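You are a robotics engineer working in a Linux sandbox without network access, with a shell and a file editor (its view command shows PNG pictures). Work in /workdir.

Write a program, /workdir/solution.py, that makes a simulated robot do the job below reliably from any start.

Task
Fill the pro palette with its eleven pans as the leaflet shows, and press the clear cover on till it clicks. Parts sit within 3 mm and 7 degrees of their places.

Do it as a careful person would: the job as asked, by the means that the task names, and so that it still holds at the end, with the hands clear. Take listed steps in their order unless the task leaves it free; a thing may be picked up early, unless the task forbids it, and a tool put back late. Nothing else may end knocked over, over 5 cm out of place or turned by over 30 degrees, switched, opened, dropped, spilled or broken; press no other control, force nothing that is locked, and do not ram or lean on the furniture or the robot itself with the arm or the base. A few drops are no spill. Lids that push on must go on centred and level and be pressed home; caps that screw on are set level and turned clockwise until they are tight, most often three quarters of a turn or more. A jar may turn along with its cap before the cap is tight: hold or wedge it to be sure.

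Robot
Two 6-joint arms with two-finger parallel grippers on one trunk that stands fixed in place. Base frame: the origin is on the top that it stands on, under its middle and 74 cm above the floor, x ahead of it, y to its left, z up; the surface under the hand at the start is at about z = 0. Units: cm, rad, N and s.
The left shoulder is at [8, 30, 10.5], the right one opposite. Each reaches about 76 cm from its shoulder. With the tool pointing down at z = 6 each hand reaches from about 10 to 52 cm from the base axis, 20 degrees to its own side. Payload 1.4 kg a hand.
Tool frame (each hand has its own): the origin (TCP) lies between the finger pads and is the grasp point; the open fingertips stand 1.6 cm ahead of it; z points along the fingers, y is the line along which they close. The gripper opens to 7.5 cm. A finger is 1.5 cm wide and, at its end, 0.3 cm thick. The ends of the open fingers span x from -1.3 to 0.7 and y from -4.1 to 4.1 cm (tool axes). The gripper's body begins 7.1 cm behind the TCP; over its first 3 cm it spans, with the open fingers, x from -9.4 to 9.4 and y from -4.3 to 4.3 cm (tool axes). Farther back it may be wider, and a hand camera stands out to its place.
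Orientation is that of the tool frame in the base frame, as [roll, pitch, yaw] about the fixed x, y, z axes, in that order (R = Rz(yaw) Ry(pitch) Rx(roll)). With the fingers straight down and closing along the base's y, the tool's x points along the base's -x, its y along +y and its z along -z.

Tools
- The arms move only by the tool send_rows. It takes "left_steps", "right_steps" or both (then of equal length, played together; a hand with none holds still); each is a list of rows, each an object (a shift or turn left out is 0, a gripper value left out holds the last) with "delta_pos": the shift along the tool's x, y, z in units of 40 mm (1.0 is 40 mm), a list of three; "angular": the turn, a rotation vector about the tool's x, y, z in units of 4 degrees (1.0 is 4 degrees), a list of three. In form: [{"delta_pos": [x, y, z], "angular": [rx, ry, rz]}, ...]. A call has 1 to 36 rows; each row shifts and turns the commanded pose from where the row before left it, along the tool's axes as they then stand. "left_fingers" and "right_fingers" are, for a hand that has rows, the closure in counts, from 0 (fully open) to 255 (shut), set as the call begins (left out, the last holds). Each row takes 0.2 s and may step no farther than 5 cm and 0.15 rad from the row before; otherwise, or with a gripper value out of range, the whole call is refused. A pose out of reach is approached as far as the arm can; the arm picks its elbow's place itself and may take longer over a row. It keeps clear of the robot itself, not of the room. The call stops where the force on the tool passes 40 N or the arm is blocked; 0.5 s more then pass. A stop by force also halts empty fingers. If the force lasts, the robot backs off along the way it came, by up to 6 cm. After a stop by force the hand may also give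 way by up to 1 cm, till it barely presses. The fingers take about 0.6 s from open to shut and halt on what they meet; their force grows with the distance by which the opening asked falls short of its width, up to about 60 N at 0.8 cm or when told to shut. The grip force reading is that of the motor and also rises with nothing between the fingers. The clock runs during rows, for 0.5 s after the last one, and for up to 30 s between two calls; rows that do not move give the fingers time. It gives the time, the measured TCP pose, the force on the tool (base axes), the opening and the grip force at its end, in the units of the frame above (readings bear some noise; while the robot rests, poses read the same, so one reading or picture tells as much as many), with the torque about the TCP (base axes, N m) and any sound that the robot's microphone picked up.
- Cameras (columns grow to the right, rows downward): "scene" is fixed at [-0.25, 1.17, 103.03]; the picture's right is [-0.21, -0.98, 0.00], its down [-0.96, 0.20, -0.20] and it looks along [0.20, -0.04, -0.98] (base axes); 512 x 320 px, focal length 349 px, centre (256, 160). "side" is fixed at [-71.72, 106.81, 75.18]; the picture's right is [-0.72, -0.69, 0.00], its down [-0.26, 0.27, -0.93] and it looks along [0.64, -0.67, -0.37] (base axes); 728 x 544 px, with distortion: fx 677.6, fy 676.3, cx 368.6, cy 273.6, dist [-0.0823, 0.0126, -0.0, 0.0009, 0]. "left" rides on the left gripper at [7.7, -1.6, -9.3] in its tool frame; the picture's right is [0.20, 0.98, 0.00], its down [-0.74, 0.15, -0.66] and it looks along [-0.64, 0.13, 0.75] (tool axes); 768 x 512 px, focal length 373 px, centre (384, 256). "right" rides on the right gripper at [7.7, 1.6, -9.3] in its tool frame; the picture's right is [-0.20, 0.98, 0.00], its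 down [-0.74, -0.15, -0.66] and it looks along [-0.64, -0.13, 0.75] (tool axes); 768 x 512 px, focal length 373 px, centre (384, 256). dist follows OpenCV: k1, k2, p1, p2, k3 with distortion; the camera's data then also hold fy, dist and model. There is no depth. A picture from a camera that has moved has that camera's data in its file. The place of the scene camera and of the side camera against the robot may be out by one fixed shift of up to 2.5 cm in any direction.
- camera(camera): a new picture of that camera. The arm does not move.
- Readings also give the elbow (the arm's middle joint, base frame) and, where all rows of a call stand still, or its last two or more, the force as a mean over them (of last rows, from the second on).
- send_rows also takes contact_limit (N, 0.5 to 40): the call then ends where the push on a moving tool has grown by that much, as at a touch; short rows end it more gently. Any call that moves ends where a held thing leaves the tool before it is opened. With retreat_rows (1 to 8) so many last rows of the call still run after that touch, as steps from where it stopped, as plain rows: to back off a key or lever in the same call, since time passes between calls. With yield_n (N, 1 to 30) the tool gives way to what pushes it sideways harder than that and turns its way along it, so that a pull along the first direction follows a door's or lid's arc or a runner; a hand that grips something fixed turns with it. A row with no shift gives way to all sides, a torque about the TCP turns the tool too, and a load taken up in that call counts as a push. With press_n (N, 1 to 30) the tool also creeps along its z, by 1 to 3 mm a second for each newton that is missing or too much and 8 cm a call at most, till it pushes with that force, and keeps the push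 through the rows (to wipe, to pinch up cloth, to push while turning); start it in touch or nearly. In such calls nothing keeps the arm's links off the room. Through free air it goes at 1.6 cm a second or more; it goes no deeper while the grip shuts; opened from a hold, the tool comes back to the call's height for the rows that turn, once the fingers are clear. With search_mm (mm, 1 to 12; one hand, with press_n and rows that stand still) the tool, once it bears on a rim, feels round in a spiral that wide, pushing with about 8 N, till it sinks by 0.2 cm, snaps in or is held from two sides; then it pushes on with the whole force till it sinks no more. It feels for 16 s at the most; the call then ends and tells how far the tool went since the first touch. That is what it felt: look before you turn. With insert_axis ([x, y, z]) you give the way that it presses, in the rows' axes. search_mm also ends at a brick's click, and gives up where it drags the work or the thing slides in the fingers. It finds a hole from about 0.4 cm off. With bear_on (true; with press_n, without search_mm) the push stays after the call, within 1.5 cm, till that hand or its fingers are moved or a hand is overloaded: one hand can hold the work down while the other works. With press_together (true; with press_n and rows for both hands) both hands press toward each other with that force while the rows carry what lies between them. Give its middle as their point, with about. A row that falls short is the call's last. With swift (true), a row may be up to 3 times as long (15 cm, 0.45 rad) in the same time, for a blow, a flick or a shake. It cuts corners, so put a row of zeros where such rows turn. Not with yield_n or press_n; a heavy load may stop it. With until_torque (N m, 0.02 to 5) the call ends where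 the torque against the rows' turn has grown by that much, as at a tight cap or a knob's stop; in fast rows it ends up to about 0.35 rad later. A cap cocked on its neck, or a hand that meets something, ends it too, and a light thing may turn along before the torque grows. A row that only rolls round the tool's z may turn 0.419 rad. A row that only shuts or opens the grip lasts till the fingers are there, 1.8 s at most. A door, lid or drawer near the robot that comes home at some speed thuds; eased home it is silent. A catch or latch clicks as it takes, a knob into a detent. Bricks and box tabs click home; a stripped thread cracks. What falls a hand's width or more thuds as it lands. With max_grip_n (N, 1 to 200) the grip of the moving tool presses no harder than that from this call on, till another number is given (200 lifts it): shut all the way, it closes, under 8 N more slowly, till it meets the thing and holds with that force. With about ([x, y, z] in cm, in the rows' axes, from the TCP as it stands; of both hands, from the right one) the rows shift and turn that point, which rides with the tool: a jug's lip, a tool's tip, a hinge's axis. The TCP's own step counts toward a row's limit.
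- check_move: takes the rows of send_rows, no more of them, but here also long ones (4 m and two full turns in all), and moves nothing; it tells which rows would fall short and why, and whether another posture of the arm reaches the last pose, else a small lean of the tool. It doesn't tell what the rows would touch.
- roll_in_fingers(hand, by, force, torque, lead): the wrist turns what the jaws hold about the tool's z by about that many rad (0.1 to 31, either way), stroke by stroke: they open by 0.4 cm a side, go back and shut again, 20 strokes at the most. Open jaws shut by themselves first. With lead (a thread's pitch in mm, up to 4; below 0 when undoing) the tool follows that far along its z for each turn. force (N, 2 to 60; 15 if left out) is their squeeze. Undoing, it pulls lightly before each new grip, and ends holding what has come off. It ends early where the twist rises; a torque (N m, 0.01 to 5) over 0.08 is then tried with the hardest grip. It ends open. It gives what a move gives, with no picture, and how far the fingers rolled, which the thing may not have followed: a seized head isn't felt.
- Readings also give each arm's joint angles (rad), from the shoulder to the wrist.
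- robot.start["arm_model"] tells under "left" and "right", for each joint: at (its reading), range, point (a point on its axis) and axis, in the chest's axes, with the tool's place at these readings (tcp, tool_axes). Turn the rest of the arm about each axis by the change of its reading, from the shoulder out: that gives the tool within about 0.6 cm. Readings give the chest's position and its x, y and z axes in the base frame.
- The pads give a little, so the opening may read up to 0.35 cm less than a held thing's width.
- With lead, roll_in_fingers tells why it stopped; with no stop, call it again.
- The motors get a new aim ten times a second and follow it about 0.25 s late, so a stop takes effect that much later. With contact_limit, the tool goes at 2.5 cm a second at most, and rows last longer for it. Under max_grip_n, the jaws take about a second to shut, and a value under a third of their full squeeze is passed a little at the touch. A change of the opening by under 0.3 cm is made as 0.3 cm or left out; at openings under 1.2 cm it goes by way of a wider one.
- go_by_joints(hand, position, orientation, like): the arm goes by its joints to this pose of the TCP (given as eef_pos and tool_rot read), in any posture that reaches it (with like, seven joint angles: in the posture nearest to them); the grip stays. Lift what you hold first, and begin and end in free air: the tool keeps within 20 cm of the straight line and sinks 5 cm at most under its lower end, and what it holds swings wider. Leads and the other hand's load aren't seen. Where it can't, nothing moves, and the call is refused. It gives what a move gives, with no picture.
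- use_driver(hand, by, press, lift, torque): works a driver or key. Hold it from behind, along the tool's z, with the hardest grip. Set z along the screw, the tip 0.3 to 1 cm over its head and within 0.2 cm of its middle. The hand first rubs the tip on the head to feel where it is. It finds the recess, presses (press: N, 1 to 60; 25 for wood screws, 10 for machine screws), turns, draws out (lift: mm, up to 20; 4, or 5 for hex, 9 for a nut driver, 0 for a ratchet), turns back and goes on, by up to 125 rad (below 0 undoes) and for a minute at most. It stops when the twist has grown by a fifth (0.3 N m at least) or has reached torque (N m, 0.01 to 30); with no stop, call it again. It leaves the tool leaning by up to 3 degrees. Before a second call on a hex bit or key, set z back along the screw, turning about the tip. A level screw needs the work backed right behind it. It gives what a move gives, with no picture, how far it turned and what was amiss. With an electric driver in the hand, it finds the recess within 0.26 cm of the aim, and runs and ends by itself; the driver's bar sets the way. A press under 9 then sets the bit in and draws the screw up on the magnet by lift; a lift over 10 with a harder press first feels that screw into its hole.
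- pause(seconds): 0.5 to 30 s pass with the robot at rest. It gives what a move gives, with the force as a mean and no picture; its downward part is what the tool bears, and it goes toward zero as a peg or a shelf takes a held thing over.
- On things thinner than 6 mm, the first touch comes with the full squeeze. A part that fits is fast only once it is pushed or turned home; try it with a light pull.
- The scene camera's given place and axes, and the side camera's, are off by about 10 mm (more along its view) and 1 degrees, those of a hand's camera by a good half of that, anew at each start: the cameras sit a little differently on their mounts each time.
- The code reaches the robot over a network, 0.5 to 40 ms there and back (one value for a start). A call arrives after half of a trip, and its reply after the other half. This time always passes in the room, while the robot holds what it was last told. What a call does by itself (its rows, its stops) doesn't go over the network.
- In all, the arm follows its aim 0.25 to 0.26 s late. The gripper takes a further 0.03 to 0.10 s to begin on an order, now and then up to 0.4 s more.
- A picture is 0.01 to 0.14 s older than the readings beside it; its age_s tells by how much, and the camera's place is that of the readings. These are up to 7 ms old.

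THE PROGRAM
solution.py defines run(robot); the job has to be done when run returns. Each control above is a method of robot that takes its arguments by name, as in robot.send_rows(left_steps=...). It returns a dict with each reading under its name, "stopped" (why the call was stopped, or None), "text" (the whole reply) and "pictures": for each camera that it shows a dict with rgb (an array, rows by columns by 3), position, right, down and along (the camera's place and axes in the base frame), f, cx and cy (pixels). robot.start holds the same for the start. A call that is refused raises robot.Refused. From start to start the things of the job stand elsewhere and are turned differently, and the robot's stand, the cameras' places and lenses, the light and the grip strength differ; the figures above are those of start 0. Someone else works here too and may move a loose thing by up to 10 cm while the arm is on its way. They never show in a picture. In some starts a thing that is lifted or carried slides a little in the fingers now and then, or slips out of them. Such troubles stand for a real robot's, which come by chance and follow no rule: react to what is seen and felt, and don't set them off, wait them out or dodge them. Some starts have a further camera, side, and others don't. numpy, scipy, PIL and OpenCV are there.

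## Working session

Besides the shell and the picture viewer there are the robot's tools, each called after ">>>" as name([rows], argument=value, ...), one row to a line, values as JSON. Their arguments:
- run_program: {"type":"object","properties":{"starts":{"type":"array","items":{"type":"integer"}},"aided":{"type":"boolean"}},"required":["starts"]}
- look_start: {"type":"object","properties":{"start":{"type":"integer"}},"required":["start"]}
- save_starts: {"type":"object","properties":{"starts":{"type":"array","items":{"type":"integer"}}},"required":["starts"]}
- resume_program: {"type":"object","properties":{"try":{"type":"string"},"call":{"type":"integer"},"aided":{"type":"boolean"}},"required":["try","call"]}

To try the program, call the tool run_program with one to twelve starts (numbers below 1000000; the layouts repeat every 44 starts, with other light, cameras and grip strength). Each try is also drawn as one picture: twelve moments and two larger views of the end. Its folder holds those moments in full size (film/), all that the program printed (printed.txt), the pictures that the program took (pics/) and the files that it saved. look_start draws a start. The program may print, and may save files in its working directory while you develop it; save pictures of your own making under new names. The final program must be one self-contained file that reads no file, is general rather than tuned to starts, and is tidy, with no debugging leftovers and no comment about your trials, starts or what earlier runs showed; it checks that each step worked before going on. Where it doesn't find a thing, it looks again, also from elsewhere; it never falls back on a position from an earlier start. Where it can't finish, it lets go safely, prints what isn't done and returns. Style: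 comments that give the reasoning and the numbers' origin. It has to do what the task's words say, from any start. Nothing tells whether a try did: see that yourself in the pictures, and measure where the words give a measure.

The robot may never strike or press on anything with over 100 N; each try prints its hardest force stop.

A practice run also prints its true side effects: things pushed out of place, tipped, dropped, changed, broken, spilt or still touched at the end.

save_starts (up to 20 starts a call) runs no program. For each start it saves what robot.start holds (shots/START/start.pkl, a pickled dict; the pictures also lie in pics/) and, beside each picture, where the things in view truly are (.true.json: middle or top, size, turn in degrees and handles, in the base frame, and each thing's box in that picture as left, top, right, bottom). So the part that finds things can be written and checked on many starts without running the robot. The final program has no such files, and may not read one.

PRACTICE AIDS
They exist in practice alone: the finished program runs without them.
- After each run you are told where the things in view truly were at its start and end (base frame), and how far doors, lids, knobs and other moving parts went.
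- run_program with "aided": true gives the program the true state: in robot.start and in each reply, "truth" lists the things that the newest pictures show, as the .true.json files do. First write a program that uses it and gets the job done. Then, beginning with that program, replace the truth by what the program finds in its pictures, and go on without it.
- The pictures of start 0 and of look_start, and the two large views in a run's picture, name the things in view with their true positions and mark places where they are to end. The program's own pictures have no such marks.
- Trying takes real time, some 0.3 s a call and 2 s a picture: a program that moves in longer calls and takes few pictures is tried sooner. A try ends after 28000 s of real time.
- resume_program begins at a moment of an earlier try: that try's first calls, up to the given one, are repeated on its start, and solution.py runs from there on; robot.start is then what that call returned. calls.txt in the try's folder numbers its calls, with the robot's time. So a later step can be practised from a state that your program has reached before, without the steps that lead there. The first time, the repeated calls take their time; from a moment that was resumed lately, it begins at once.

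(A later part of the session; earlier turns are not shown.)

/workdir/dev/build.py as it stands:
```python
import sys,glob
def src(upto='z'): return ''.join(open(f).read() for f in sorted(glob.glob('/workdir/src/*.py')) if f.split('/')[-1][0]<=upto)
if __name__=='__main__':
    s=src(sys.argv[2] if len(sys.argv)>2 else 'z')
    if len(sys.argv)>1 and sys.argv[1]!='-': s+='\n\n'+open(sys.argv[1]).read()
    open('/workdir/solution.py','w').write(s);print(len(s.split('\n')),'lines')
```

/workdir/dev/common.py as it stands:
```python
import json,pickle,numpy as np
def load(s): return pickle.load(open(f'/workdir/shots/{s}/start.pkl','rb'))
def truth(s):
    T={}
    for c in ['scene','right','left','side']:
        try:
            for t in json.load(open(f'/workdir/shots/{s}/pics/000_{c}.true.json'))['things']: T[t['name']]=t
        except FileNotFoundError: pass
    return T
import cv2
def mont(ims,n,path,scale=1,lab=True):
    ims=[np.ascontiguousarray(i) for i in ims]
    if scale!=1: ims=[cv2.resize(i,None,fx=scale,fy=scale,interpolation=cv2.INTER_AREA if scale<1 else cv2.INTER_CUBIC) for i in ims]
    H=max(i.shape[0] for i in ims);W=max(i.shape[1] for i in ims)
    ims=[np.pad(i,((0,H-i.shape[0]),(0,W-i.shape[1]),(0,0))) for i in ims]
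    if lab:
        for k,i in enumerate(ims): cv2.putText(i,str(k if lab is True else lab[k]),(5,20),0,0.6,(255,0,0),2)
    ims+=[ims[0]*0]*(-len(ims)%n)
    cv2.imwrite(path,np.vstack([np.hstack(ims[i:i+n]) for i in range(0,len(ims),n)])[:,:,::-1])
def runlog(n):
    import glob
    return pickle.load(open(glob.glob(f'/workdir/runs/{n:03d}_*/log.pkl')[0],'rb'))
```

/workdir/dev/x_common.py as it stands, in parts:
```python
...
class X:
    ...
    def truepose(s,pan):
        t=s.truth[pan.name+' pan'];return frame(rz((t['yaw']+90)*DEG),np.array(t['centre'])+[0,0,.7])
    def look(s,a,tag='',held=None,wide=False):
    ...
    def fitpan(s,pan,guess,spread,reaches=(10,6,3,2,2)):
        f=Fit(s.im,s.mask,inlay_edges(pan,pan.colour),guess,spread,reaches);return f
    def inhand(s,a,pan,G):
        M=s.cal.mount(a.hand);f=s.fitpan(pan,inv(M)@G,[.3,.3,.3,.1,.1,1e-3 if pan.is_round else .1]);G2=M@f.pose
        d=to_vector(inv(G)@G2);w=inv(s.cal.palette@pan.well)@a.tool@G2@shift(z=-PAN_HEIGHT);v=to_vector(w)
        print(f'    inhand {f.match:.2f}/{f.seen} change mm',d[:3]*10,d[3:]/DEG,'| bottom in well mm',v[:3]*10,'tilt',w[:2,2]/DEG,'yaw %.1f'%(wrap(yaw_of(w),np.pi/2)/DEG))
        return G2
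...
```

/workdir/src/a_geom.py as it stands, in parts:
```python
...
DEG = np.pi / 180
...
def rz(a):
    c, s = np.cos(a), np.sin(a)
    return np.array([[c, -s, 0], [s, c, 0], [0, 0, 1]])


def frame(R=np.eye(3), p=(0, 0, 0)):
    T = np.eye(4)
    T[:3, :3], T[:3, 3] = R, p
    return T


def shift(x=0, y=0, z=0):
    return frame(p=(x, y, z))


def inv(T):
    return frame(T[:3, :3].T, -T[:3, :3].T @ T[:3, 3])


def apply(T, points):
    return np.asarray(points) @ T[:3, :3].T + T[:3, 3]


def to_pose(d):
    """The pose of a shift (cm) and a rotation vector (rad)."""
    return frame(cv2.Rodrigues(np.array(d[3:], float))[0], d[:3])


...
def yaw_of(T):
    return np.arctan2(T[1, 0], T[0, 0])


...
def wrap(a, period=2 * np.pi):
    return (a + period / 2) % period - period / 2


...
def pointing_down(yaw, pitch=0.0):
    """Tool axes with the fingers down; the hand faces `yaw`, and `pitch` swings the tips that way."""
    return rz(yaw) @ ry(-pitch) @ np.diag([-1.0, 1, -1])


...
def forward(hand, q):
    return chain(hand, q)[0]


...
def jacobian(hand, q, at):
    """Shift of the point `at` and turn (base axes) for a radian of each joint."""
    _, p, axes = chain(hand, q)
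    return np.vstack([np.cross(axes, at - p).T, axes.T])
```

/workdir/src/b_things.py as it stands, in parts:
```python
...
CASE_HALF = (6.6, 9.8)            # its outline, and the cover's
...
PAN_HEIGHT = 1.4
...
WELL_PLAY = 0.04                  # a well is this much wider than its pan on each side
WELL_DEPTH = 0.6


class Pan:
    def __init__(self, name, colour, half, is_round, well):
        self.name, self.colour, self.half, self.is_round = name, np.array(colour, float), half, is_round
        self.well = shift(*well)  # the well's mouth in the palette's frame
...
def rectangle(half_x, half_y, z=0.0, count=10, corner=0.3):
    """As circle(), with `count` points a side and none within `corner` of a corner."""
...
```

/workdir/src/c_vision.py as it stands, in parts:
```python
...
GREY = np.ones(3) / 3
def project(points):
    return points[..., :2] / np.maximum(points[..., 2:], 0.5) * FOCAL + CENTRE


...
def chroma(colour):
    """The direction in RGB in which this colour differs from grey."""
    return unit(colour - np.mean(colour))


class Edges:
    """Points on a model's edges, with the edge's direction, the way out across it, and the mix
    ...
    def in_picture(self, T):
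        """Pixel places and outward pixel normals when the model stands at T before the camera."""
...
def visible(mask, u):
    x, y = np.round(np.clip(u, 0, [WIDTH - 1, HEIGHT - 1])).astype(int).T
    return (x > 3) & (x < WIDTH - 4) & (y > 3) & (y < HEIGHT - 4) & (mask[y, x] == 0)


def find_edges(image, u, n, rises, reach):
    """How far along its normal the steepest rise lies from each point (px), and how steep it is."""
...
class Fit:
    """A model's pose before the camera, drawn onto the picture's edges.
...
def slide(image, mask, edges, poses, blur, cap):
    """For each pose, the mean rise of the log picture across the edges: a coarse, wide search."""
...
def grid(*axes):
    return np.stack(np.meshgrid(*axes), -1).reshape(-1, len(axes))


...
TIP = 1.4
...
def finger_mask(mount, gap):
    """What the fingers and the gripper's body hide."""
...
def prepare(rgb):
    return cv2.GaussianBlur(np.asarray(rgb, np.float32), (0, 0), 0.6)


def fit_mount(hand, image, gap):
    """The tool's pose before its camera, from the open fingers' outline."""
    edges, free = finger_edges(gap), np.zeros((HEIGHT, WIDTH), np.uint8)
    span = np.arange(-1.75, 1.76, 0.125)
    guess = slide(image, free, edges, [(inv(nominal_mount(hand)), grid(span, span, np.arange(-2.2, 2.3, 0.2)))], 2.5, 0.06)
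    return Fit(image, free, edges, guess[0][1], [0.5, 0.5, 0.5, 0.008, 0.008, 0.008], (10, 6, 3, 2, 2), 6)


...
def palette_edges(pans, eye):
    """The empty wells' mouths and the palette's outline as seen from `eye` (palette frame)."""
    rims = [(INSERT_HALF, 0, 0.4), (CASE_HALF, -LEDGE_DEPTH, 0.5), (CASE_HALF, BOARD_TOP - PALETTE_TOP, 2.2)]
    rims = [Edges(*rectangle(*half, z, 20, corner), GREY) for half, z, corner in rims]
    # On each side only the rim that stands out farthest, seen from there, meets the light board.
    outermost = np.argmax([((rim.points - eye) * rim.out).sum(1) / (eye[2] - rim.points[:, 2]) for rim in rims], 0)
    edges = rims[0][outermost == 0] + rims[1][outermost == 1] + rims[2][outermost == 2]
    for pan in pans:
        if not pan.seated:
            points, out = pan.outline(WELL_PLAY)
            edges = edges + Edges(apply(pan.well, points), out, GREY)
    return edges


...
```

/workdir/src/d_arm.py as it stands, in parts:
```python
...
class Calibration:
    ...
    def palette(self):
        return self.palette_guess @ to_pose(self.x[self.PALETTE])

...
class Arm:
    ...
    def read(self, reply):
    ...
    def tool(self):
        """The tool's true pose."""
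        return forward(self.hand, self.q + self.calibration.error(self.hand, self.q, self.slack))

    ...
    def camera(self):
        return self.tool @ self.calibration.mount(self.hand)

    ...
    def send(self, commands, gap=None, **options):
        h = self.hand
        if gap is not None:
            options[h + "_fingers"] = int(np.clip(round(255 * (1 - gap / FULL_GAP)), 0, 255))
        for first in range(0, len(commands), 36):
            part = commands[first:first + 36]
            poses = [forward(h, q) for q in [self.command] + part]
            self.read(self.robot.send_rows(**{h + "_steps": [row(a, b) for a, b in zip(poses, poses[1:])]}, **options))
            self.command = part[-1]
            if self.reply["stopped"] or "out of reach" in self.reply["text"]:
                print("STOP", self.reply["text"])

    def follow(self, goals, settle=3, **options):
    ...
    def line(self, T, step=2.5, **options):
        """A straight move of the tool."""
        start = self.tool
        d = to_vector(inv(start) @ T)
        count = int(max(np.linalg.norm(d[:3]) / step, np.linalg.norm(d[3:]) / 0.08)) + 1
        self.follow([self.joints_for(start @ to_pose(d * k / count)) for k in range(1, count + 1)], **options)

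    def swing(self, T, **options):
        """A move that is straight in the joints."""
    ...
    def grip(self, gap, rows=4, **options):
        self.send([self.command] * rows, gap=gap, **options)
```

View /workdir/dev/a.png

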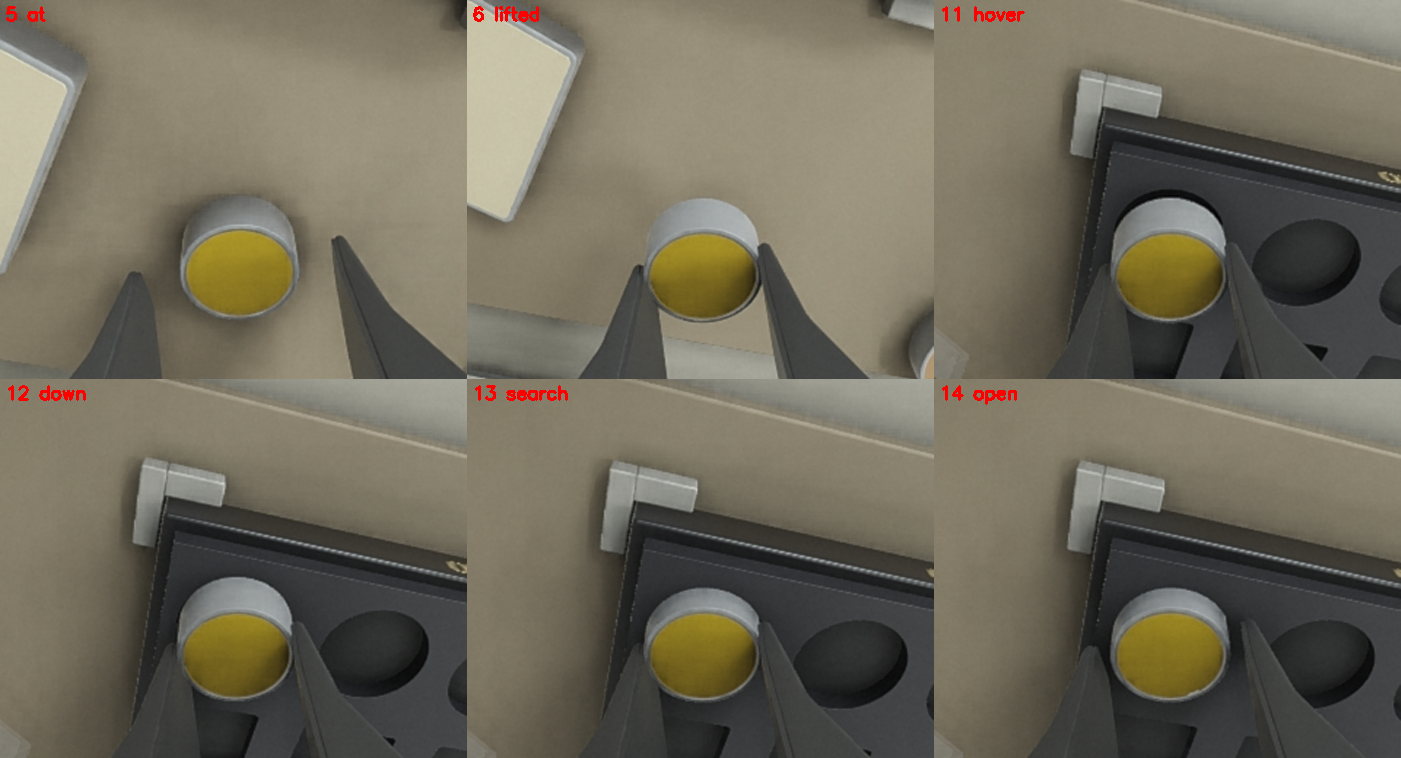

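```bash
cd /workdir/dev; cat > v1.py <<'E'
from common import *
L=runlog(7)
P=[l for l in L if l['tag']=='cover']
def cr(i,x,y,w=60): return cv2.resize(P[i]['pic']['rgb'][max(0,y-w):y+w,max(0,x-w):x+w],None,fx=4,fy=4,interpolation=cv2.INTER_CUBIC)
mont([cr(4,110,100),cr(4,600,230),cr(4,395,187,65),cr(6,390,155,70),cr(6,140,190),cr(6,708,60)],3,'a.png',1)
print(truth(0)['palette cover'])
for s in range(44):
    t=truth(s).get('palette cover');p=truth(s)['pro palette']
    print(s,t and (t['centre'],t['yaw'],t['tilt'],t['foot_top_z']),p['centre'][:2],end=' | ' if s%2==0 else '\n')
E
python v1.py
```

```text
{'name': 'palette cover', 'centre': [27.7, -45.2, 2.5], 'size': [19.6, 13.2, 3.4], 'yaw': -136.0, 'tilt': 0, 'foot_top_z': [0.8, 4.2], 'box': [452, 259, 496, 283]}
0 ([27.7, -45.2, 2.5], -136.0, 0, [0.8, 4.2]) [26.6, -20.5] | 1 ([30.9, -38.6, 2.5], 55.0, 4, [0.0, 5.0]) [26.6, -10.5]
2 ([31.2, -44.0, 2.5], 89.0, 4, [0.0, 4.9]) [26.6, -15.5] | 3 ([34.6, -43.5, 2.5], -5.0, 0, [0.8, 4.2]) [26.6, -20.5]
4 ([35.0, -43.0, 2.5], -106.0, 0, [0.8, 4.2]) [26.6, -15.5] | 5 ([29.9, -33.4, 2.5], 94.0, 0, [0.8, 4.2]) [26.6, -10.5]
6 ([28.0, -44.1, 2.5], -98.0, 4, [0.0, 4.9]) [21.6, -15.5] | 7 ([24.3, -45.2, 2.5], 50.0, 0, [0.8, 4.2]) [26.6, -20.5]
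8 ([29.9, -48.0, 2.5], -150.0, 0, [0.8, 4.2]) [26.6, -20.5] | 9 ([29.7, -25.9, 2.5], -180.0, 0, [0.8, 4.2]) [21.6, -5.5]
10 ([25.8, -31.6, 2.5], -166.0, 0, [0.8, 4.2]) [26.6, -10.5] | 11 ([28.7, -44.0, 2.5], -62.0, 0, [0.8, 4.2]) [26.6, -20.5]
12 ([24.4, -45.4, 2.4], 17.0, 4, [0.0, 4.8]) [26.6, -20.5] | 13 ([31.6, -40.5, 2.5], -180.0, 0, [0.8, 4.2]) [26.6, -20.5]
14 ([28.3, -38.9, 2.5], -158.0, 0, [0.8, 4.2]) [26.6, -15.5] | 15 ([25.6, -42.8, 2.5], 94.0, 0, [0.8, 4.2]) [26.6, -20.5]
16 ([34.2, -34.6, 2.5], -38.0, 0, [0.8, 4.2]) [26.6, -10.5] | 17 ([36.4, -46.5, 2.5], 94.0, 0, [0.8, 4.2]) [26.6, -20.5]
18 ([32.8, -48.4, 2.5], 75.0, 0, [0.8, 4.2]) [26.6, -20.5] | 19 ([24.3, -33.0, 2.5], -157.0, 0, [0.8, 4.2]) [26.6, -10.5]
20 ([25.8, -44.9, 2.5], 134.0, 0, [0.8, 4.2]) [26.6, -20.5] | 21 ([33.9, -43.7, 2.5], -47.0, 0, [0.8, 4.2]) [26.6, -20.5]
22 ([26.1, -38.7, 2.3], 166.0, 5, [0.0, 4.5]) [26.6, -10.5] | 23 ([29.9, -45.6, 2.5], -95.0, 0, [0.8, 4.2]) [26.6, -20.5]
24 ([34.4, -41.1, 2.5], 160.0, 0, [0.8, 4.2]) [26.6, -20.5] | 25 ([31.9, -47.1, 2.5], 107.0, 0, [0.8, 4.2]) [26.6, -20.5]
26 ([29.5, -31.8, 2.5], 54.0, 0, [0.8, 4.2]) [21.6, -5.5] | Traceback (most recent call last):
  File "/workdir/dev/v1.py", line 8, in <module>
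    t=truth(s).get('palette cover');p=truth(s)['pro palette']
                                      ~~~~~~~~^^^^^^^^^^^^^^^
KeyError: 'pro palette'
```

View /workdir/dev/a.png

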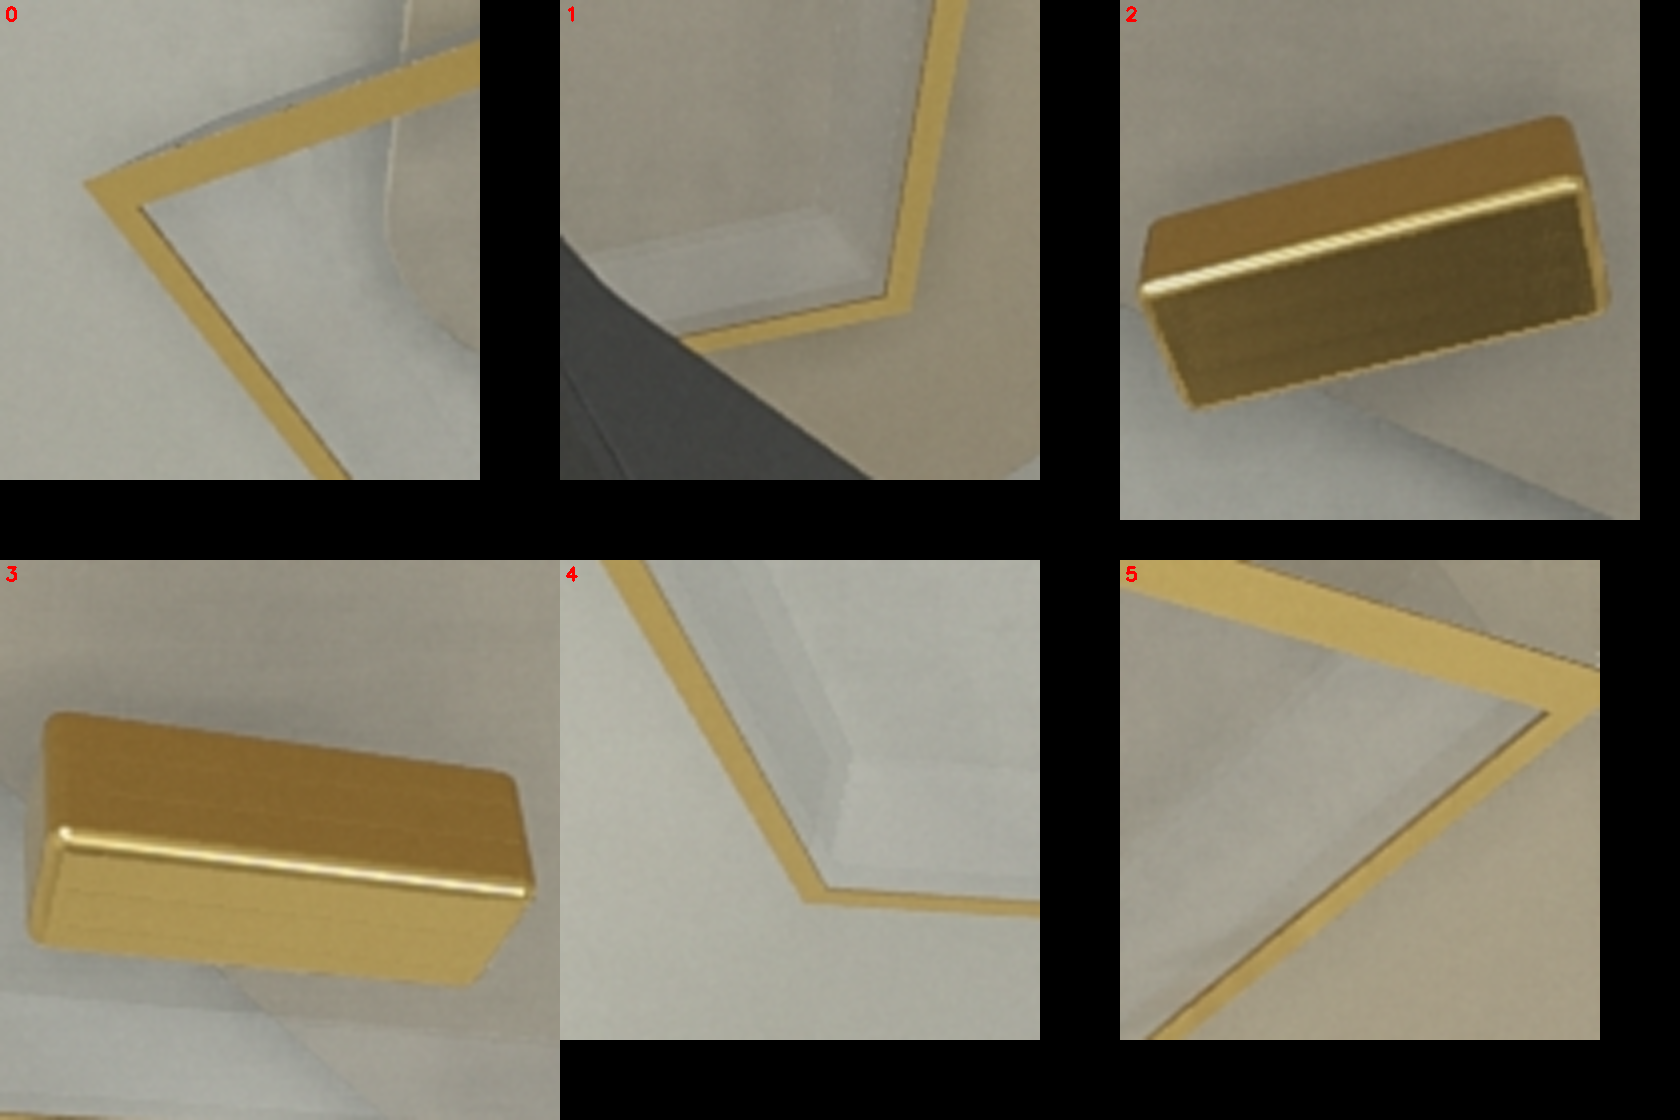

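```bash
cd /workdir/dev; cat > t2.py <<'E'
from build import src
from common import *
exec(src('d'));np.set_printoptions(precision=3,suppress=True,linewidth=170)
from scipy.optimize import least_squares
L=[l for l in runlog(7) if l['tag']=='cover'];M=inv(fit_mount('right',prepare(load(0)['pictures']['right']['rgb']),7.5).pose)
off=np.array([0,-.017,.014,-.04,-.008,.039]);gold=chroma(np.array([178,155,88.]))
W=frame(rz((-136+90)*DEG),(27.7,-45.2,3.0));mask=finger_mask(M,7.5)
def band(g): return Edges(*rectangle(6.6+g[2],9.8+g[2],0,30,.5),-gold)+Edges(*rectangle(6.6-g[0],9.8-g[1],0,30,.5),gold)
def handle(g,eye):
    a,b,h=g[:3];top=Edges(*rectangle(a,b,h,8,.25),-gold);bot=Edges(*rectangle(a,b,g[5],8,.25),-gold)
    top.points=top.points+[g[3],g[4],0];bot.points=bot.points+[g[3],g[4],0]
    near=((eye-top.points)*top.out).sum(1)>0
    return top[~near]+bot[near]
Ts=[];ims=[];g=np.array([.35,.35,0]);I=[]
for l in L:
    q=np.array(l['r']['right_joint angles'])[[0,1,3,4,5,6]];cam=forward('right',q+off)@M;im=prepare(l['pic']['rgb']);I.append(im)
    sp=np.arange(-1.5,1.6,.1);e=band(g)
    T=slide(im,mask,e,[(inv(cam)@W@frame(rz(y)),grid(sp,sp,[-.6,0,.6])) for y in np.arange(-3,4,1.5)*DEG],1.5,.02)[0][1]
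    f=Fit(im,mask,e,T,[1,1,1,.05,.05,.05],(8,5,3,2,2));Ts.append(f.pose);print(f.match,f.seen,(cam@f.pose)[:3,3],np.sqrt(np.diag(np.linalg.inv(f.information))))
def obs(e,T,im,k):
    u,n=e.in_picture(T);o,s=find_edges(im,u,n,e.rises,k);return u+o[:,None]*n,n,(s>2)&visible(mask,u)
for it in range(2):
    O=[obs(band(g),T,im,2) for T,im in zip(Ts,I)]
    r=least_squares(lambda x:np.concatenate([((project(apply(T@to_pose(x[2+6*i:8+6*i]),band(np.r_[x[:2],0]).points))-t)*n).sum(1)[k] for i,(T,(t,n,k)) in enumerate(zip(Ts,O))]),np.r_[g[:2],np.zeros(6*len(L))],loss='cauchy',f_scale=.3)
    g[:2]=r.x[:2];Ts=[T@to_pose(r.x[2+6*i:8+6*i]) for i,T in enumerate(Ts)];print(g,1.48*np.median(np.abs(r.fun)))
hg=np.array([.6,1.8,1.2,0,0,0])
for k in (8,5,3,2):
    O=[obs(handle(hg,inv(T)[:3,3]),T,im,k) for T,im in zip(Ts,I)];h0=hg.copy()
    def fn(x):
        out=[]
        for T,(t,n,kk) in zip(Ts,O):
            eye=inv(T)[:3,3];a,b,h=x[:3];top=rectangle(a,b,h,8,.25);bot=rectangle(a,b,x[5],8,.25);t0=rectangle(*h0[:3],8,.25);near=((eye-t0[0]-[h0[3],h0[4],0])*t0[1]).sum(1)>0
            out.append(((project(apply(T,np.vstack([top[0][~near],bot[0][near]])+[x[3],x[4],0]))-t)*n).sum(1)[kk])
        return np.concatenate(out)
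    r=least_squares(fn,hg,loss='cauchy',f_scale=k/4);hg=r.x;print(hg,1.48*np.median(np.abs(r.fun)))
E
python t2.py
```

```text
0.9921875 128 [ 28.381 -44.963   2.944] [0.015 0.025 0.012 0.003 0.004 0.002]
1.0 122 [ 28.446 -44.93    2.962] [0.012 0.04  0.019 0.006 0.006 0.003]
1.0 120 [ 28.535 -44.854   2.948] [0.018 0.02  0.029 0.005 0.004 0.002]
0.9423076923076923 104 [ 28.345 -44.945   3.178] [0.07  0.023 0.141 0.017 0.011 0.006]
0.8606060606060606 165 [ 28.474 -44.851   2.881] [0.008 0.013 0.005 0.002 0.001 0.001]
0.9921259842519685 127 [ 28.397 -44.818   2.886] [0.007 0.036 0.01  0.002 0.002 0.001]
0.963855421686747 166 [ 28.401 -44.931   2.786] [0.009 0.01  0.005 0.001 0.001 0.001]
0.9423076923076923 104 [ 28.382 -45.066   2.967] [0.033 0.023 0.053 0.009 0.008 0.003]
[0.316 0.321 0.   ] 0.1731096934375777
[0.315 0.321 0.   ] 0.17601562298051268
[ 0.762  1.769  1.41   0.006 -0.358  0.093] 0.2612323278432365
[ 0.771  1.873  1.413 -0.002 -0.279  0.118] 0.22191310147012247
[ 0.773  1.946  1.41  -0.004 -0.211  0.122] 0.2188293639389545
[  0.774  -8.374   1.409  -0.005 -10.532   0.123] 0.1921451126334739
```

```bash
cd /workdir/src; python - <<'E'
s=open('d_arm.py').read()
s=s.replace('''            if self.reply["stopped"] or "out of reach" in self.reply["text"]:
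                print("STOP", self.reply["text"])
''','''            if "commanded pose is now the measured one" in self.reply["text"]:
                self.command = self.q.copy()
            elif self.reply["stopped"] or "out of reach" in self.reply["text"]:
                print("STOP", self.reply["text"])
''')
open('d_arm.py','w').write(s)
s=open('b_things.py').read()
s=s.replace("WELL_DEPTH = 0.6\n","""WELL_DEPTH = 0.6
COVER_HEIGHT = 2.0                # without its handle
BAND_WIDTH = 0.32                 # the gold frame on its top
HANDLE_HALF, HANDLE_HEIGHT = (0.8, 2.0), 1.4
GOLD = np.array([178.0, 155, 88])
""")
open('b_things.py','w').write(s)
s=open('c_vision.py').read()
s=s.replace('''            edges = edges + Edges(apply(pan.well, points), out, GREY)
''','''            edges = edges + Edges(apply(pan.well, points), out, GREY)
''')
s+='''

def cover_edges():
    """Both edges of the gold band; the clear body itself hardly shows."""
    inner = np.array(CASE_HALF) - BAND_WIDTH
    return Edges(*rectangle(*CASE_HALF, 0, 30, 0.5), -chroma(GOLD)) + Edges(*rectangle(*inner, 0, 30, 0.5), chroma(GOLD))
'''
open('c_vision.py','w').write(s)
E
cat > /workdir/dev/e5.py <<'E'
def said(a): return [l for l in a.reply['text'].split('\n') if not l.startswith(('left_','right_','chest','elbow','right joints'))],a.reply.get('right_mean force')
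def run(robot):
    x=X(robot);a=x.arms['right'];P=x.cal.palette
    for k,(dx,dy,z,yaw,pitch) in enumerate([(2,-4,12,20,15),(2,3,9,70,0),(5,-4,9,-40,0),(3,2,8,10,0)]):
        a.swing(frame(pointing_down(yaw*DEG,pitch*DEG),P[:3,3]*[1,1,0]+[dx,dy,z]));x.look(a,'cal',wide=k<2)
    for name,offs in (('high',[(.15,0,0),(0,-.15,0),(-.1,.1,1.5),(0,0,0)]),('contour',[(.2,.2,0),(0,0,-2.5),(0,0,0)]),('face',[(-.2,0,0),(0,.2,0),(0,0,0)]),('orange',[(.15,-.15,0),(0,0,3),(0,0,0)])):
        pan=x.pan(name);T=x.truepose(pan);rad=np.arctan2(T[1,3]+30,T[0,3]-6);per=np.pi if name in('high',) else np.pi/2
        yaw=rad if pan.is_round else rad+wrap(yaw_of(T)-rad,per);pitch=15*DEG if name=='face' else 0;R=pointing_down(yaw,pitch)
        print('=====',name,yaw/DEG)
        a.swing(frame(R,T[:3,3]+[0,0,5]),gap=7.0 if name in('face','contour') else 4.6);x.look(a,'pre')
        f=x.fitpan(pan,inv(a.camera)@T,[1,1,.2,.01,.01,1e-3 if pan.is_round else .05],(20,14,8,4,2,2));T=a.camera@f.pose;print('pan',f.match,T[:3,3])
        if not pan.is_round: R=pointing_down(rad+wrap(yaw_of(T)-rad,per),pitch)
        goal=frame(R,T[:3,3]+[0,0,-.5])@shift(z=-TIP);a.line(shift(z=1.2)@goal,step=1.5,settle=0);a.line(goal,step=.4);e=a.tool[:3,3]-goal[:3,3];a.line(goal);print('err',e,a.tool[:3,3]-goal[:3,3])
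        G=inv(a.tool)@T;G[1,3]=0
        a.grip(0,rows=6,max_grip_n=40);print(a.gap)
        a.line(shift(z=3.5)@a.tool,step=1);x.look(a,'lifted',(pan,G));G=x.inhand(a,pan,G)
        def target(h,off=(0,0,0)):
            W=x.cal.palette@pan.well@shift(*off[:2],h+PAN_HEIGHT);y=yaw_of(inv(W)@a.tool@G)
            if pan.is_round: y=y-yaw_of(a.tool)+np.pi+.5
            else: y=y-wrap(y,np.pi/2 if pan.half[0]==pan.half[1] else np.pi)
            return W@frame(rz(y+off[2]*DEG))@inv(G)
        a.swing(target(2));x.look(a,'above',(pan,G));G=x.inhand(a,pan,G)
        for off in offs:
            print('--',off)
            a.line(target(.35,off),step=.5);a.line(target(-.5,off),step=.2);x.look(a,'down',(pan,G));G=x.inhand(a,pan,G)
            a.send([a.command]*3,press_n=10,search_mm=4);print(said(a));x.look(a,'search',(pan,G));G=x.inhand(a,pan,G)
            if off!=offs[-1]: a.line(shift(z=1.2)@a.tool,step=.3)
        a.grip(a.gap+.7);x.look(a,'open',(pan,G));x.inhand(a,pan,G);pan.seated=True
        a.line(shift(z=4)@a.tool,step=1);print(x.truth[pan.name+' pan'])
    pickle.dump((x.cal.__dict__,a.command,a.slack),open('state.pkl','wb'))
E
cd /workdir/dev; cat x_common.py e5.py > e.py; python build.py e.py
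```

```text
677 lines
```

>>> run_program(starts=[0], aided=true)

```text
start 0: the program crashed; ended at 150 s after 53 calls; force stops 0; side effects: palette brown is still touched; picture: runs/010_start0/film.png
truly, at the start (base frame, cm): face powder pan middle [42.9, -3.7, 1.5], turned 77.0 degrees; contour pan middle [30.9, -3.7, 1.5], turned 144.0 degrees; highlighter pan middle [38.2, -20.9, 1.5], turned -17.0 degrees; red lip pan middle [15.5, 11.1, 0.7], turned -119.0 degrees; pink lip pan middle [44.6, -31.3, 1.5], turned -70.0 degrees; orange lip pan middle [23.5, -0.8, 1.5], turned -67.0 degrees; teal shadow pan middle [36.6, 16.5, 0.7], turned 113.0 degrees; purple shadow pan middle [55.7, 4.2, 0.7], turned -41.0 degrees; green shadow pan middle [21.3, 5.7, 1.5], turned 70.0 degrees; blue shadow pan middle [27.4, 13.9, 0.7], turned 90.0 degrees; yellow shadow pan middle [39.7, -14.9, 1.5], turned 11.0 degrees; palette cover middle [27.7, -45.2, 2.5], turned -136.0 degrees; beige work board middle [31.6, -20.5, 0.7], turned -90.0 degrees; pro palette middle [26.6, -20.5, 1.8], turned -90.0 degrees; palette leaflet middle [59.2, -23.4, 13.3], turned -93.0 degrees; guide ring middle [34.6, 22.8, -32.2], turned -90.0 degrees
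truly, at the end (base frame, cm): face powder pan middle [42.9, -3.7, 1.5], turned 77.0 degrees; contour pan middle [32.0, -4.4, 1.7], turned 137.0 degrees; highlighter pan middle [38.4, -21.1, 1.5], turned -17.0 degrees; red lip pan middle [15.5, 11.1, 0.7], turned -119.0 degrees; pink lip pan middle [44.6, -31.3, 1.5], turned -70.0 degrees; orange lip pan middle [23.5, -0.8, 1.5], turned -67.0 degrees; teal shadow pan middle [36.6, 16.5, 0.7], turned 113.0 degrees; purple shadow pan middle [55.7, 4.2, 0.7], turned -41.0 degrees; green shadow pan middle [21.3, 5.7, 1.5], turned 70.0 degrees; blue shadow pan middle [27.4, 13.9, 0.7], turned 90.0 degrees; yellow shadow pan middle [39.7, -14.9, 1.5], turned 11.0 degrees; palette cover middle [27.7, -45.2, 2.5], turned -136.0 degrees; beige work board middle [31.6, -20.5, 0.7], turned -90.0 degrees; pro palette middle [26.6, -20.5, 1.8], turned -90.0 degrees; palette leaflet middle [59.2, -23.4, 13.3], turned -93.0 degrees; brown work board middle [35.6, 9.3, -33.1], turned -90.0 degrees
.94/185 tool corr mm [-0.295 -0.601 -0.086] deg [-0.045 -0.007  0.408]
    inhand 0.00/36 change mm [-0. -0. -0.] [ 0. -0.  0.] | bottom in well mm [  3.718  -6.882 -19.35 ] tilt [-0.591 -2.027] yaw -0.7
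(['clock: 133.7', 'the right tool went since the first touch: [0.04, 0.0, 0.0]'], [-0.58, 1.54, 10.38])
[14] search pal match 0.92/185 tool corr mm [ 0.745 -0.449  0.253] deg [-0.135  0.134  0.157]
    inhand 0.00/36 change mm [-0. -0. -0.] [-0.  0.  0.] | bottom in well mm [  3.595  -6.912 -19.624] tilt [ 0.317 -1.63 ] yaw -0.4
[15] open pal match 0.91/190 tool corr mm [-0.343  0.943 -0.277] deg [-0.135 -0.096 -0.082]
    inhand 0.00/35 change mm [-0. -0. -0.] [-0. -0. -0.] | bottom in well mm [  3.925  -3.58  -19.295] tilt [ 0.139 -2.389] yaw -0.4
{'name': 'highlighter pan', 'centre': [38.4, -21.1, 1.5], 'size': [5.2, 2.8, 1.4], 'yaw': -17.0, 'tilt': 0, 'foot_top_z': [0.8, 2.2]}
===== contour 54.00000000000001
[16] pre pal match 1.00/40 tool corr mm [0. 0. 0.] deg [0. 0. 0.]
pan 1.0 [31.951 -3.477  2.127]
err [-0.429 -1.546 -0.742] [-0.413 -1.539 -0.735]
5.14
[17] lifted pal match 1.00/40 tool corr mm [0. 0. 0.] deg [0. 0. 0.]
    inhand 1.00/34 change mm [-6.822  1.183  0.914] [-1.849 -0.325 -5.   ] | bottom in well mm [ 11.603 164.539 -17.814] tilt [ 0.806 -0.013] yaw -42.0
Traceback (most recent call last):
  File "solution.py", line 668, in run
    a.swing(target(2));x.look(a,'above',(pan,G));G=x.inhand(a,pan,G)
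    ~~~~~~~^^^^^^^^^^^
  File "solution.py", line 601, in swing
    return self.follow(list(path[1:]), **options)
           ~~~~~~~~~~~^^^^^^^^^^^^^^^^^^^^^^^^^^^
  File "solution.py", line 585, in follow
    self.send(commands + commands[-1:] * settle, **options)
    ~~~~~~~~~^^^^^^^^^^^^^^^^^^^^^^^^^^^^^^^^^^^^^^^^^^^^^^
  File "solution.py", line 567, in send
    self.read(self.robot.send_rows(**{h + "_steps": [row(a, b) for a, b in zip(poses, poses[1:])]}, **options))
              ~~~~~~~~~~~~~~~~~~~~^^^^^^^^^^^^^^^^^^^^^^^^^^^^^^^^^^^^^^^^^^^^^^^^^^^^^^^^^^^^^^^^^^^^^^^^^^^^
Refused: row 1 steps farther than a row can; nothing moved
```

```bash
cd /workdir; grep -v "^left_\|^right_\|^chest\|^elbow\|pal match 0.9\|pal match 1" runs/010_start0/printed.txt | cut -c1-330 | sed 's/the commanded pose is now the measured one/SYNC/; s/stopped in row . (right hand)://; s/the right tool went since the first touch/went/' | head -120
```

```text
===== high 72.99999999999999
[4] pre pal match 0.76/170 tool corr mm [ 0.206 -0.093 -0.13 ] deg [ 0.043  0.021 -0.052]
pan 1.0 [ 39.026 -20.654   2.2  ]
err [-0.068 -0.049  0.511] [-0.031 -0.054  0.514]
0.0
[5] lifted pal match 0.75/148 tool corr mm [0.431 0.702 1.351] deg [-0.318  0.156 -0.102]
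    inhand 0.03/36 change mm [ 0.258 -0.     0.22 ] [ 0.167 -0.175 -0.196] | bottom in well mm [74.363 59.389 13.872] tilt [0.295 0.338] yaw -17.0
    inhand 0.00/36 change mm [-0. -0. -0.] [-0. -0. -0.] | bottom in well mm [ 1.201  0.588 19.729] tilt [-0.54  -0.264] yaw -0.2
-- (0.15, 0, 0)
    inhand 0.00/36 change mm [-0. -0. -0.] [0. 0. 0.] | bottom in well mm [ 1.921 -1.642 -6.659] tilt [-0.036  0.299] yaw -0.4
(['clock: 61.4', 'went: [0.0, -0.03, 0.0]'], [0.87, 0.25, 9.73])
    inhand 0.00/36 change mm [-0.  0. -0.] [ 0.  0. -0.] | bottom in well mm [  0.368  -1.261 -19.457] tilt [ 0.271 -1.066] yaw -0.9
-- (0, -0.15, 0)
    inhand 0.00/36 change mm [-0. -0. -0.] [-0. -0. -0.] | bottom in well mm [  3.487  -7.204 -19.256] tilt [-1.188 -0.151] yaw 0.3
(['clock: 85.6', 'went: [0.0, -0.03, 0.0]'], [0.96, -0.37, 9.84])
    inhand 0.00/36 change mm [-0. -0. -0.] [-0.  0.  0.] | bottom in well mm [  3.887  -6.961 -19.347] tilt [-1.424 -1.327] yaw -0.7
-- (-0.1, 0.1, 1.5)
    inhand 0.00/36 change mm [-0.  0. -0.] [ 0. -0.  0.] | bottom in well mm [  3.827  -7.084 -19.283] tilt [-1.625 -0.581] yaw 0.1
(['clock: 109.7', 'went: [0.03, 0.0, -0.01]'], [-0.01, 0.73, 10.28])
    inhand 0.00/36 change mm [-0. -0. -0.] [ 0.  0. -0.] | bottom in well mm [  3.648  -6.925 -19.394] tilt [-0.57  -0.723] yaw 1.3
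-- (0, 0, 0)
    inhand 0.00/36 change mm [-0. -0. -0.] [ 0. -0.  0.] | bottom in well mm [  3.718  -6.882 -19.35 ] tilt [-0.591 -2.027] yaw -0.7
(['clock: 133.7', 'went: [0.04, 0.0, 0.0]'], [-0.58, 1.54, 10.38])
    inhand 0.00/36 change mm [-0. -0. -0.] [-0.  0.  0.] | bottom in well mm [  3.595  -6.912 -19.624] tilt [ 0.317 -1.63 ] yaw -0.4
    inhand 0.00/35 change mm [-0. -0. -0.] [-0. -0. -0.] | bottom in well mm [  3.925  -3.58  -19.295] tilt [ 0.139 -2.389] yaw -0.4
{'name': 'highlighter pan', 'centre': [38.4, -21.1, 1.5], 'size': [5.2, 2.8, 1.4], 'yaw': -17.0, 'tilt': 0, 'foot_top_z': [0.8, 2.2]}
===== contour 54.00000000000001
pan 1.0 [31.951 -3.477  2.127]
err [-0.429 -1.546 -0.742] [-0.413 -1.539 -0.735]
5.14
    inhand 1.00/34 change mm [-6.822  1.183  0.914] [-1.849 -0.325 -5.   ] | bottom in well mm [ 11.603 164.539 -17.814] tilt [ 0.806 -0.013] yaw -42.0
Traceback (most recent call last):
  File "solution.py", line 668, in run
    a.swing(target(2));x.look(a,'above',(pan,G));G=x.inhand(a,pan,G)
    ~~~~~~~^^^^^^^^^^^
  File "solution.py", line 601, in swing
    return self.follow(list(path[1:]), **options)
           ~~~~~~~~~~~^^^^^^^^^^^^^^^^^^^^^^^^^^^
  File "solution.py", line 585, in follow
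    self.send(commands + commands[-1:] * settle, **options)
    ~~~~~~~~~^^^^^^^^^^^^^^^^^^^^^^^^^^^^^^^^^^^^^^^^^^^^^^
  File "solution.py", line 567, in send
    self.read(self.robot.send_rows(**{h + "_steps": [row(a, b) for a, b in zip(poses, poses[1:])]}, **options))
              ~~~~~~~~~~~~~~~~~~~~^^^^^^^^^^^^^^^^^^^^^^^^^^^^^^^^^^^^^^^^^^^^^^^^^^^^^^^^^^^^^^^^^^^^^^^^^^^^
Refused: row 1 steps farther than a row can; nothing moved
```

```bash
cd /workdir/dev; cat > t3.py <<'E'
from build import src
from common import *
exec(src('d'));np.set_printoptions(precision=3,suppress=True,linewidth=170)
L=runlog(9)+runlog(10)[:8];D=[];Tq=[]
for l in L:
    r=l['reply'];q=l['q'];J=jacobian('right',q,forward('right',q)[:3,3]);J[:3]/=100
    F=np.array(r.get('right_mean force',r['right_ft_force']));tau=J.T@np.r_[F,r['right_torque']]
    D.append(l['cmd']-q);Tq.append(tau);print(l['tag'][:4].ljust(4),(1000*D[-1]).round(0),tau,F)
D=np.array(D);Tq=np.array(Tq);k=[i for i,l in enumerate(L) if l['tag'] not in('search','open')]
for j in range(6):
    c=np.polyfit(D[k,j],Tq[k,j],1);print(j,c,np.std(Tq[k,j]-np.polyval(c,D[k,j]))/abs(c[0])*1000)
print(runlog(10)[8]['reply']['text'])
E
python t3.py | grep -v ^left
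```

```text
cal  [  7.  -7.   6. -10. -11.  -9.] [-0.268 -0.387 -1.259 -0.633  0.173  0.046] [ 2.88 -0.05  2.51]
cal  [  4.  13. -17.   6.  10. -10.] [-0.337  0.594  1.877  1.03  -0.069  0.206] [-3.99 -3.24 -2.62]
cal  [ -6. -19.  11.   1.  -9.   7.] [ 0.013 -0.134 -1.088 -0.945 -0.036  0.059] [3.59 0.57 0.02]
cal  [  2.  15. -12. -11.   6. -12.] [-0.153  0.569  1.92   1.25  -0.002  0.026] [-4.79 -2.56 -1.73]
pre  [  3.  19. -16.   9. -12. -14.] [-0.159  0.849  2.256  1.649  0.068  0.074] [-6.82 -3.32 -2.02]
at   [ -5.  26.   4.  -5. -10.  10.] [ 0.256 -0.725 -0.33   0.239 -0.002 -0.069] [-0.34  0.34  2.33]
lift [ -3. -23. -21.   7.  -8.   8.] [ 0.202  1.068  0.467 -0.354  0.002 -0.018] [ 0.26  0.59 -3.3 ]
abov [ -5. -17.  16. -12.  -9. -11.] [ 0.138 -0.28  -1.271 -0.75  -0.063  0.069] [3.31 1.61 1.4 ]
hove [ 3. 13.  8. -7.  9.  6.] [-0.171 -0.292 -0.318  0.237  0.191 -0.09 ] [-0.09 -1.28  2.39]
hove [ -8.  12. -15.   5. -15. -17.] [ 0.125  0.43   1.492  0.738 -0.187  0.181] [-3.93  0.77 -2.05]
hove [ -6. -14.  14. -14.  -8.  -9.] [ 0.199 -0.249 -1.198 -0.734 -0.113  0.048] [3.21 1.79 0.95]
hove [  6.  13.  14. -14.  11.  10.] [-0.16  -0.264 -0.392  0.188  0.198 -0.145] [ 0.34 -1.41  2.37]
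down [  5.  21.  30. -40.  11.   8.] [-0.099 -1.236 -1.93   0.293  0.132 -0.085] [ 1.25 -0.64  8.88]
sear [  5.  13.  14. -12.   7.   8.] [-0.107 -1.413 -2.273 -0.144  0.19  -0.034] [ 2.01 -0.31  8.26]
open [  6.  13.  14. -14.   7.   8.] [ 0.025 -0.082 -0.075  0.031  0.025 -0.029] [-0.1  -0.04  0.48]
cal  [  7.  -4.   8. -13.  -9.  -8.] [-0.279 -0.388 -1.202 -0.581  0.175  0.037] [ 2.68 -0.19  2.5 ]
cal  [  3.  14. -21.  11.   7. -12.] [-0.337  0.605  1.866  1.011 -0.071  0.205] [-3.92 -3.2  -2.66]
cal  [ -2. -15.  10.   8.  -8.  11.] [-0.002 -0.341 -1.521 -1.138 -0.038  0.088] [4.51 0.68 0.85]
cal  [  5.  11. -12.  -8.   7. -12.] [-0.135  0.593  2.004  1.307 -0.011  0.027] [-5.05 -2.59 -1.78]
pre  [ -4.  16. -17.  12. -11. -15.] [ 0.009  0.675  2.205  1.508 -0.202  0.327] [-6.71 -1.58 -1.71]
lift [ -4. -17. -21.  14.   7. -10.] [ 0.073  0.932  0.608 -0.144 -0.257  0.072] [-0.08  0.42 -3.03]
abov [ -5. -16.   6.  -3. -11.  10.] [ 0.15  -0.403 -1.74  -1.103 -0.01  -0.036] [5.22 0.94 1.49]
down [ 5. 13. 10. -8.  7.  9.] [-0.146 -0.467 -0.515  0.022  0.069 -0.04 ] [ 0.59 -0.56  2.07]
0 [-31.717  -0.051] 2.82711090569511
1 [-2.222  0.06 ] 275.0043728615877
2 [-83.7     0.033] 8.390996400983767
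3 [13.058  0.193] 65.82338541148233
4 [3.24  0.004] 37.81942895964874
5 [-7.615  0.025] 10.243289953753068
clock: 61.4
right_eef_pos: [30.68, -27.34, 3.77]
right_tool_rot: [3.141, -0.044, -3.117]
right_ft_force: [1.5, 1.5, 9.8]
right_mean force: [0.87, 0.25, 9.73]
right_torque: [0.08, -0.17, -0.01]
right_finger_gap: 0.0
right_grip_force: 22.3
right_joint angles: [0.093, 0.178, 0.0, 1.993, 1.014, 1.567, 0.068]
right_elbow: [12.6, -29.39, 36.47]
right joints allow a turn about the tool's z of: [2.094, -2.269]
the right tool went since the first touch: [0.0, -0.03, 0.0]
chest position: [-0.01, -0.0, 10.48]
chest axes: [[1.0, 0.0, 0.0001], [0.0, 1.0, -0.0001], [-0.0001, 0.0001, 1.0]]
```

```bash
cd /workdir/src; python - <<'E'
s=open('d_arm.py').read()
s=s.replace('''            elif self.reply["stopped"] or "out of reach" in self.reply["text"]:
                print("STOP", self.reply["text"])
''','''            elif self.reply["stopped"] or "out of reach" in self.reply["text"] or "press_n" in options:
                print("STOP", self.reply["stopped"])
                self.lost = True
''')
s=s.replace('''        self.command = self.q.copy()

    def read''','''        self.command, self.lost = self.q.copy(), False

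    def read''')
s+='''
    def resync(self):
        q = self.q.copy()
        T = forward(self.hand, q)
        self.read(self.robot.go_by_joints(hand=self.hand, position=T[:3, 3].tolist(), like=np.insert(q, 2, 0).tolist(),
                                          orientation=Rotation.from_matrix(T[:3, :3]).as_euler("xyz").tolist()))
        self.command, self.lost = q, False
'''
open('d_arm.py','w').write(s)
s=open('/workdir/dev/e5.py').read()
s=s.replace("per=np.pi if name in('high',) else np.pi/2","per=np.pi if name in('high',) else np.pi/2\n        if name=='high': T=T@frame(rz(np.pi));ex=np.pi/2\n        else: ex=0")
s=s.replace("rad+wrap(yaw_of(T)-rad,per)","rad+wrap(yaw_of(T)+ex-rad,per)")
s=s.replace("            if off!=offs[-1]: a.line(shift(z=1.2)@a.tool,step=.3)","""            if off!=offs[-1]: a.line(shift(z=1.2+a.lost)@a.tool,step=.3)
            if a.lost or (name=='high' and off==offs[0]): c=a.reply['clock'];q=a.q;a.resync();print('RESYNC',c,said(a),(a.q-q)*1000);a.line(shift(z=.5)@a.tool,step=.3);print((a.command-a.q)*1000)""")
s=s.replace("y=y-wrap(y,np.pi/2 if pan.half[0]==pan.half[1] else np.pi)","y=y-wrap(y,np.pi/2 if pan.half[0]==pan.half[1] else np.pi)\n            if name=='high' and not -.5<yaw_of(W@frame(rz(y))@inv(G)@frame(rz(np.pi)))<2: y+=np.pi")
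open('/workdir/dev/e5.py','w').write(s)
E
cd /workdir/dev; cat x_common.py e5.py > e.py; python build.py e.py
cat > /workdir/dev/pr.sh <<'E'
grep -v "^left_\|^right_\|^chest\|^elbow\|pal match 0.9\|pal match 1" /workdir/runs/$1_*/printed.txt | cut -c1-330 | sed 's/the commanded pose is now the measured one/SYNC/; s/stopped in row . (right hand)://; s/the right tool went since the first touch/went/; s/it sank and bears again, or is held from two sides/SANK/;s/change mm//;s/bottom in well mm//'
E
```

```text
689 lines
```

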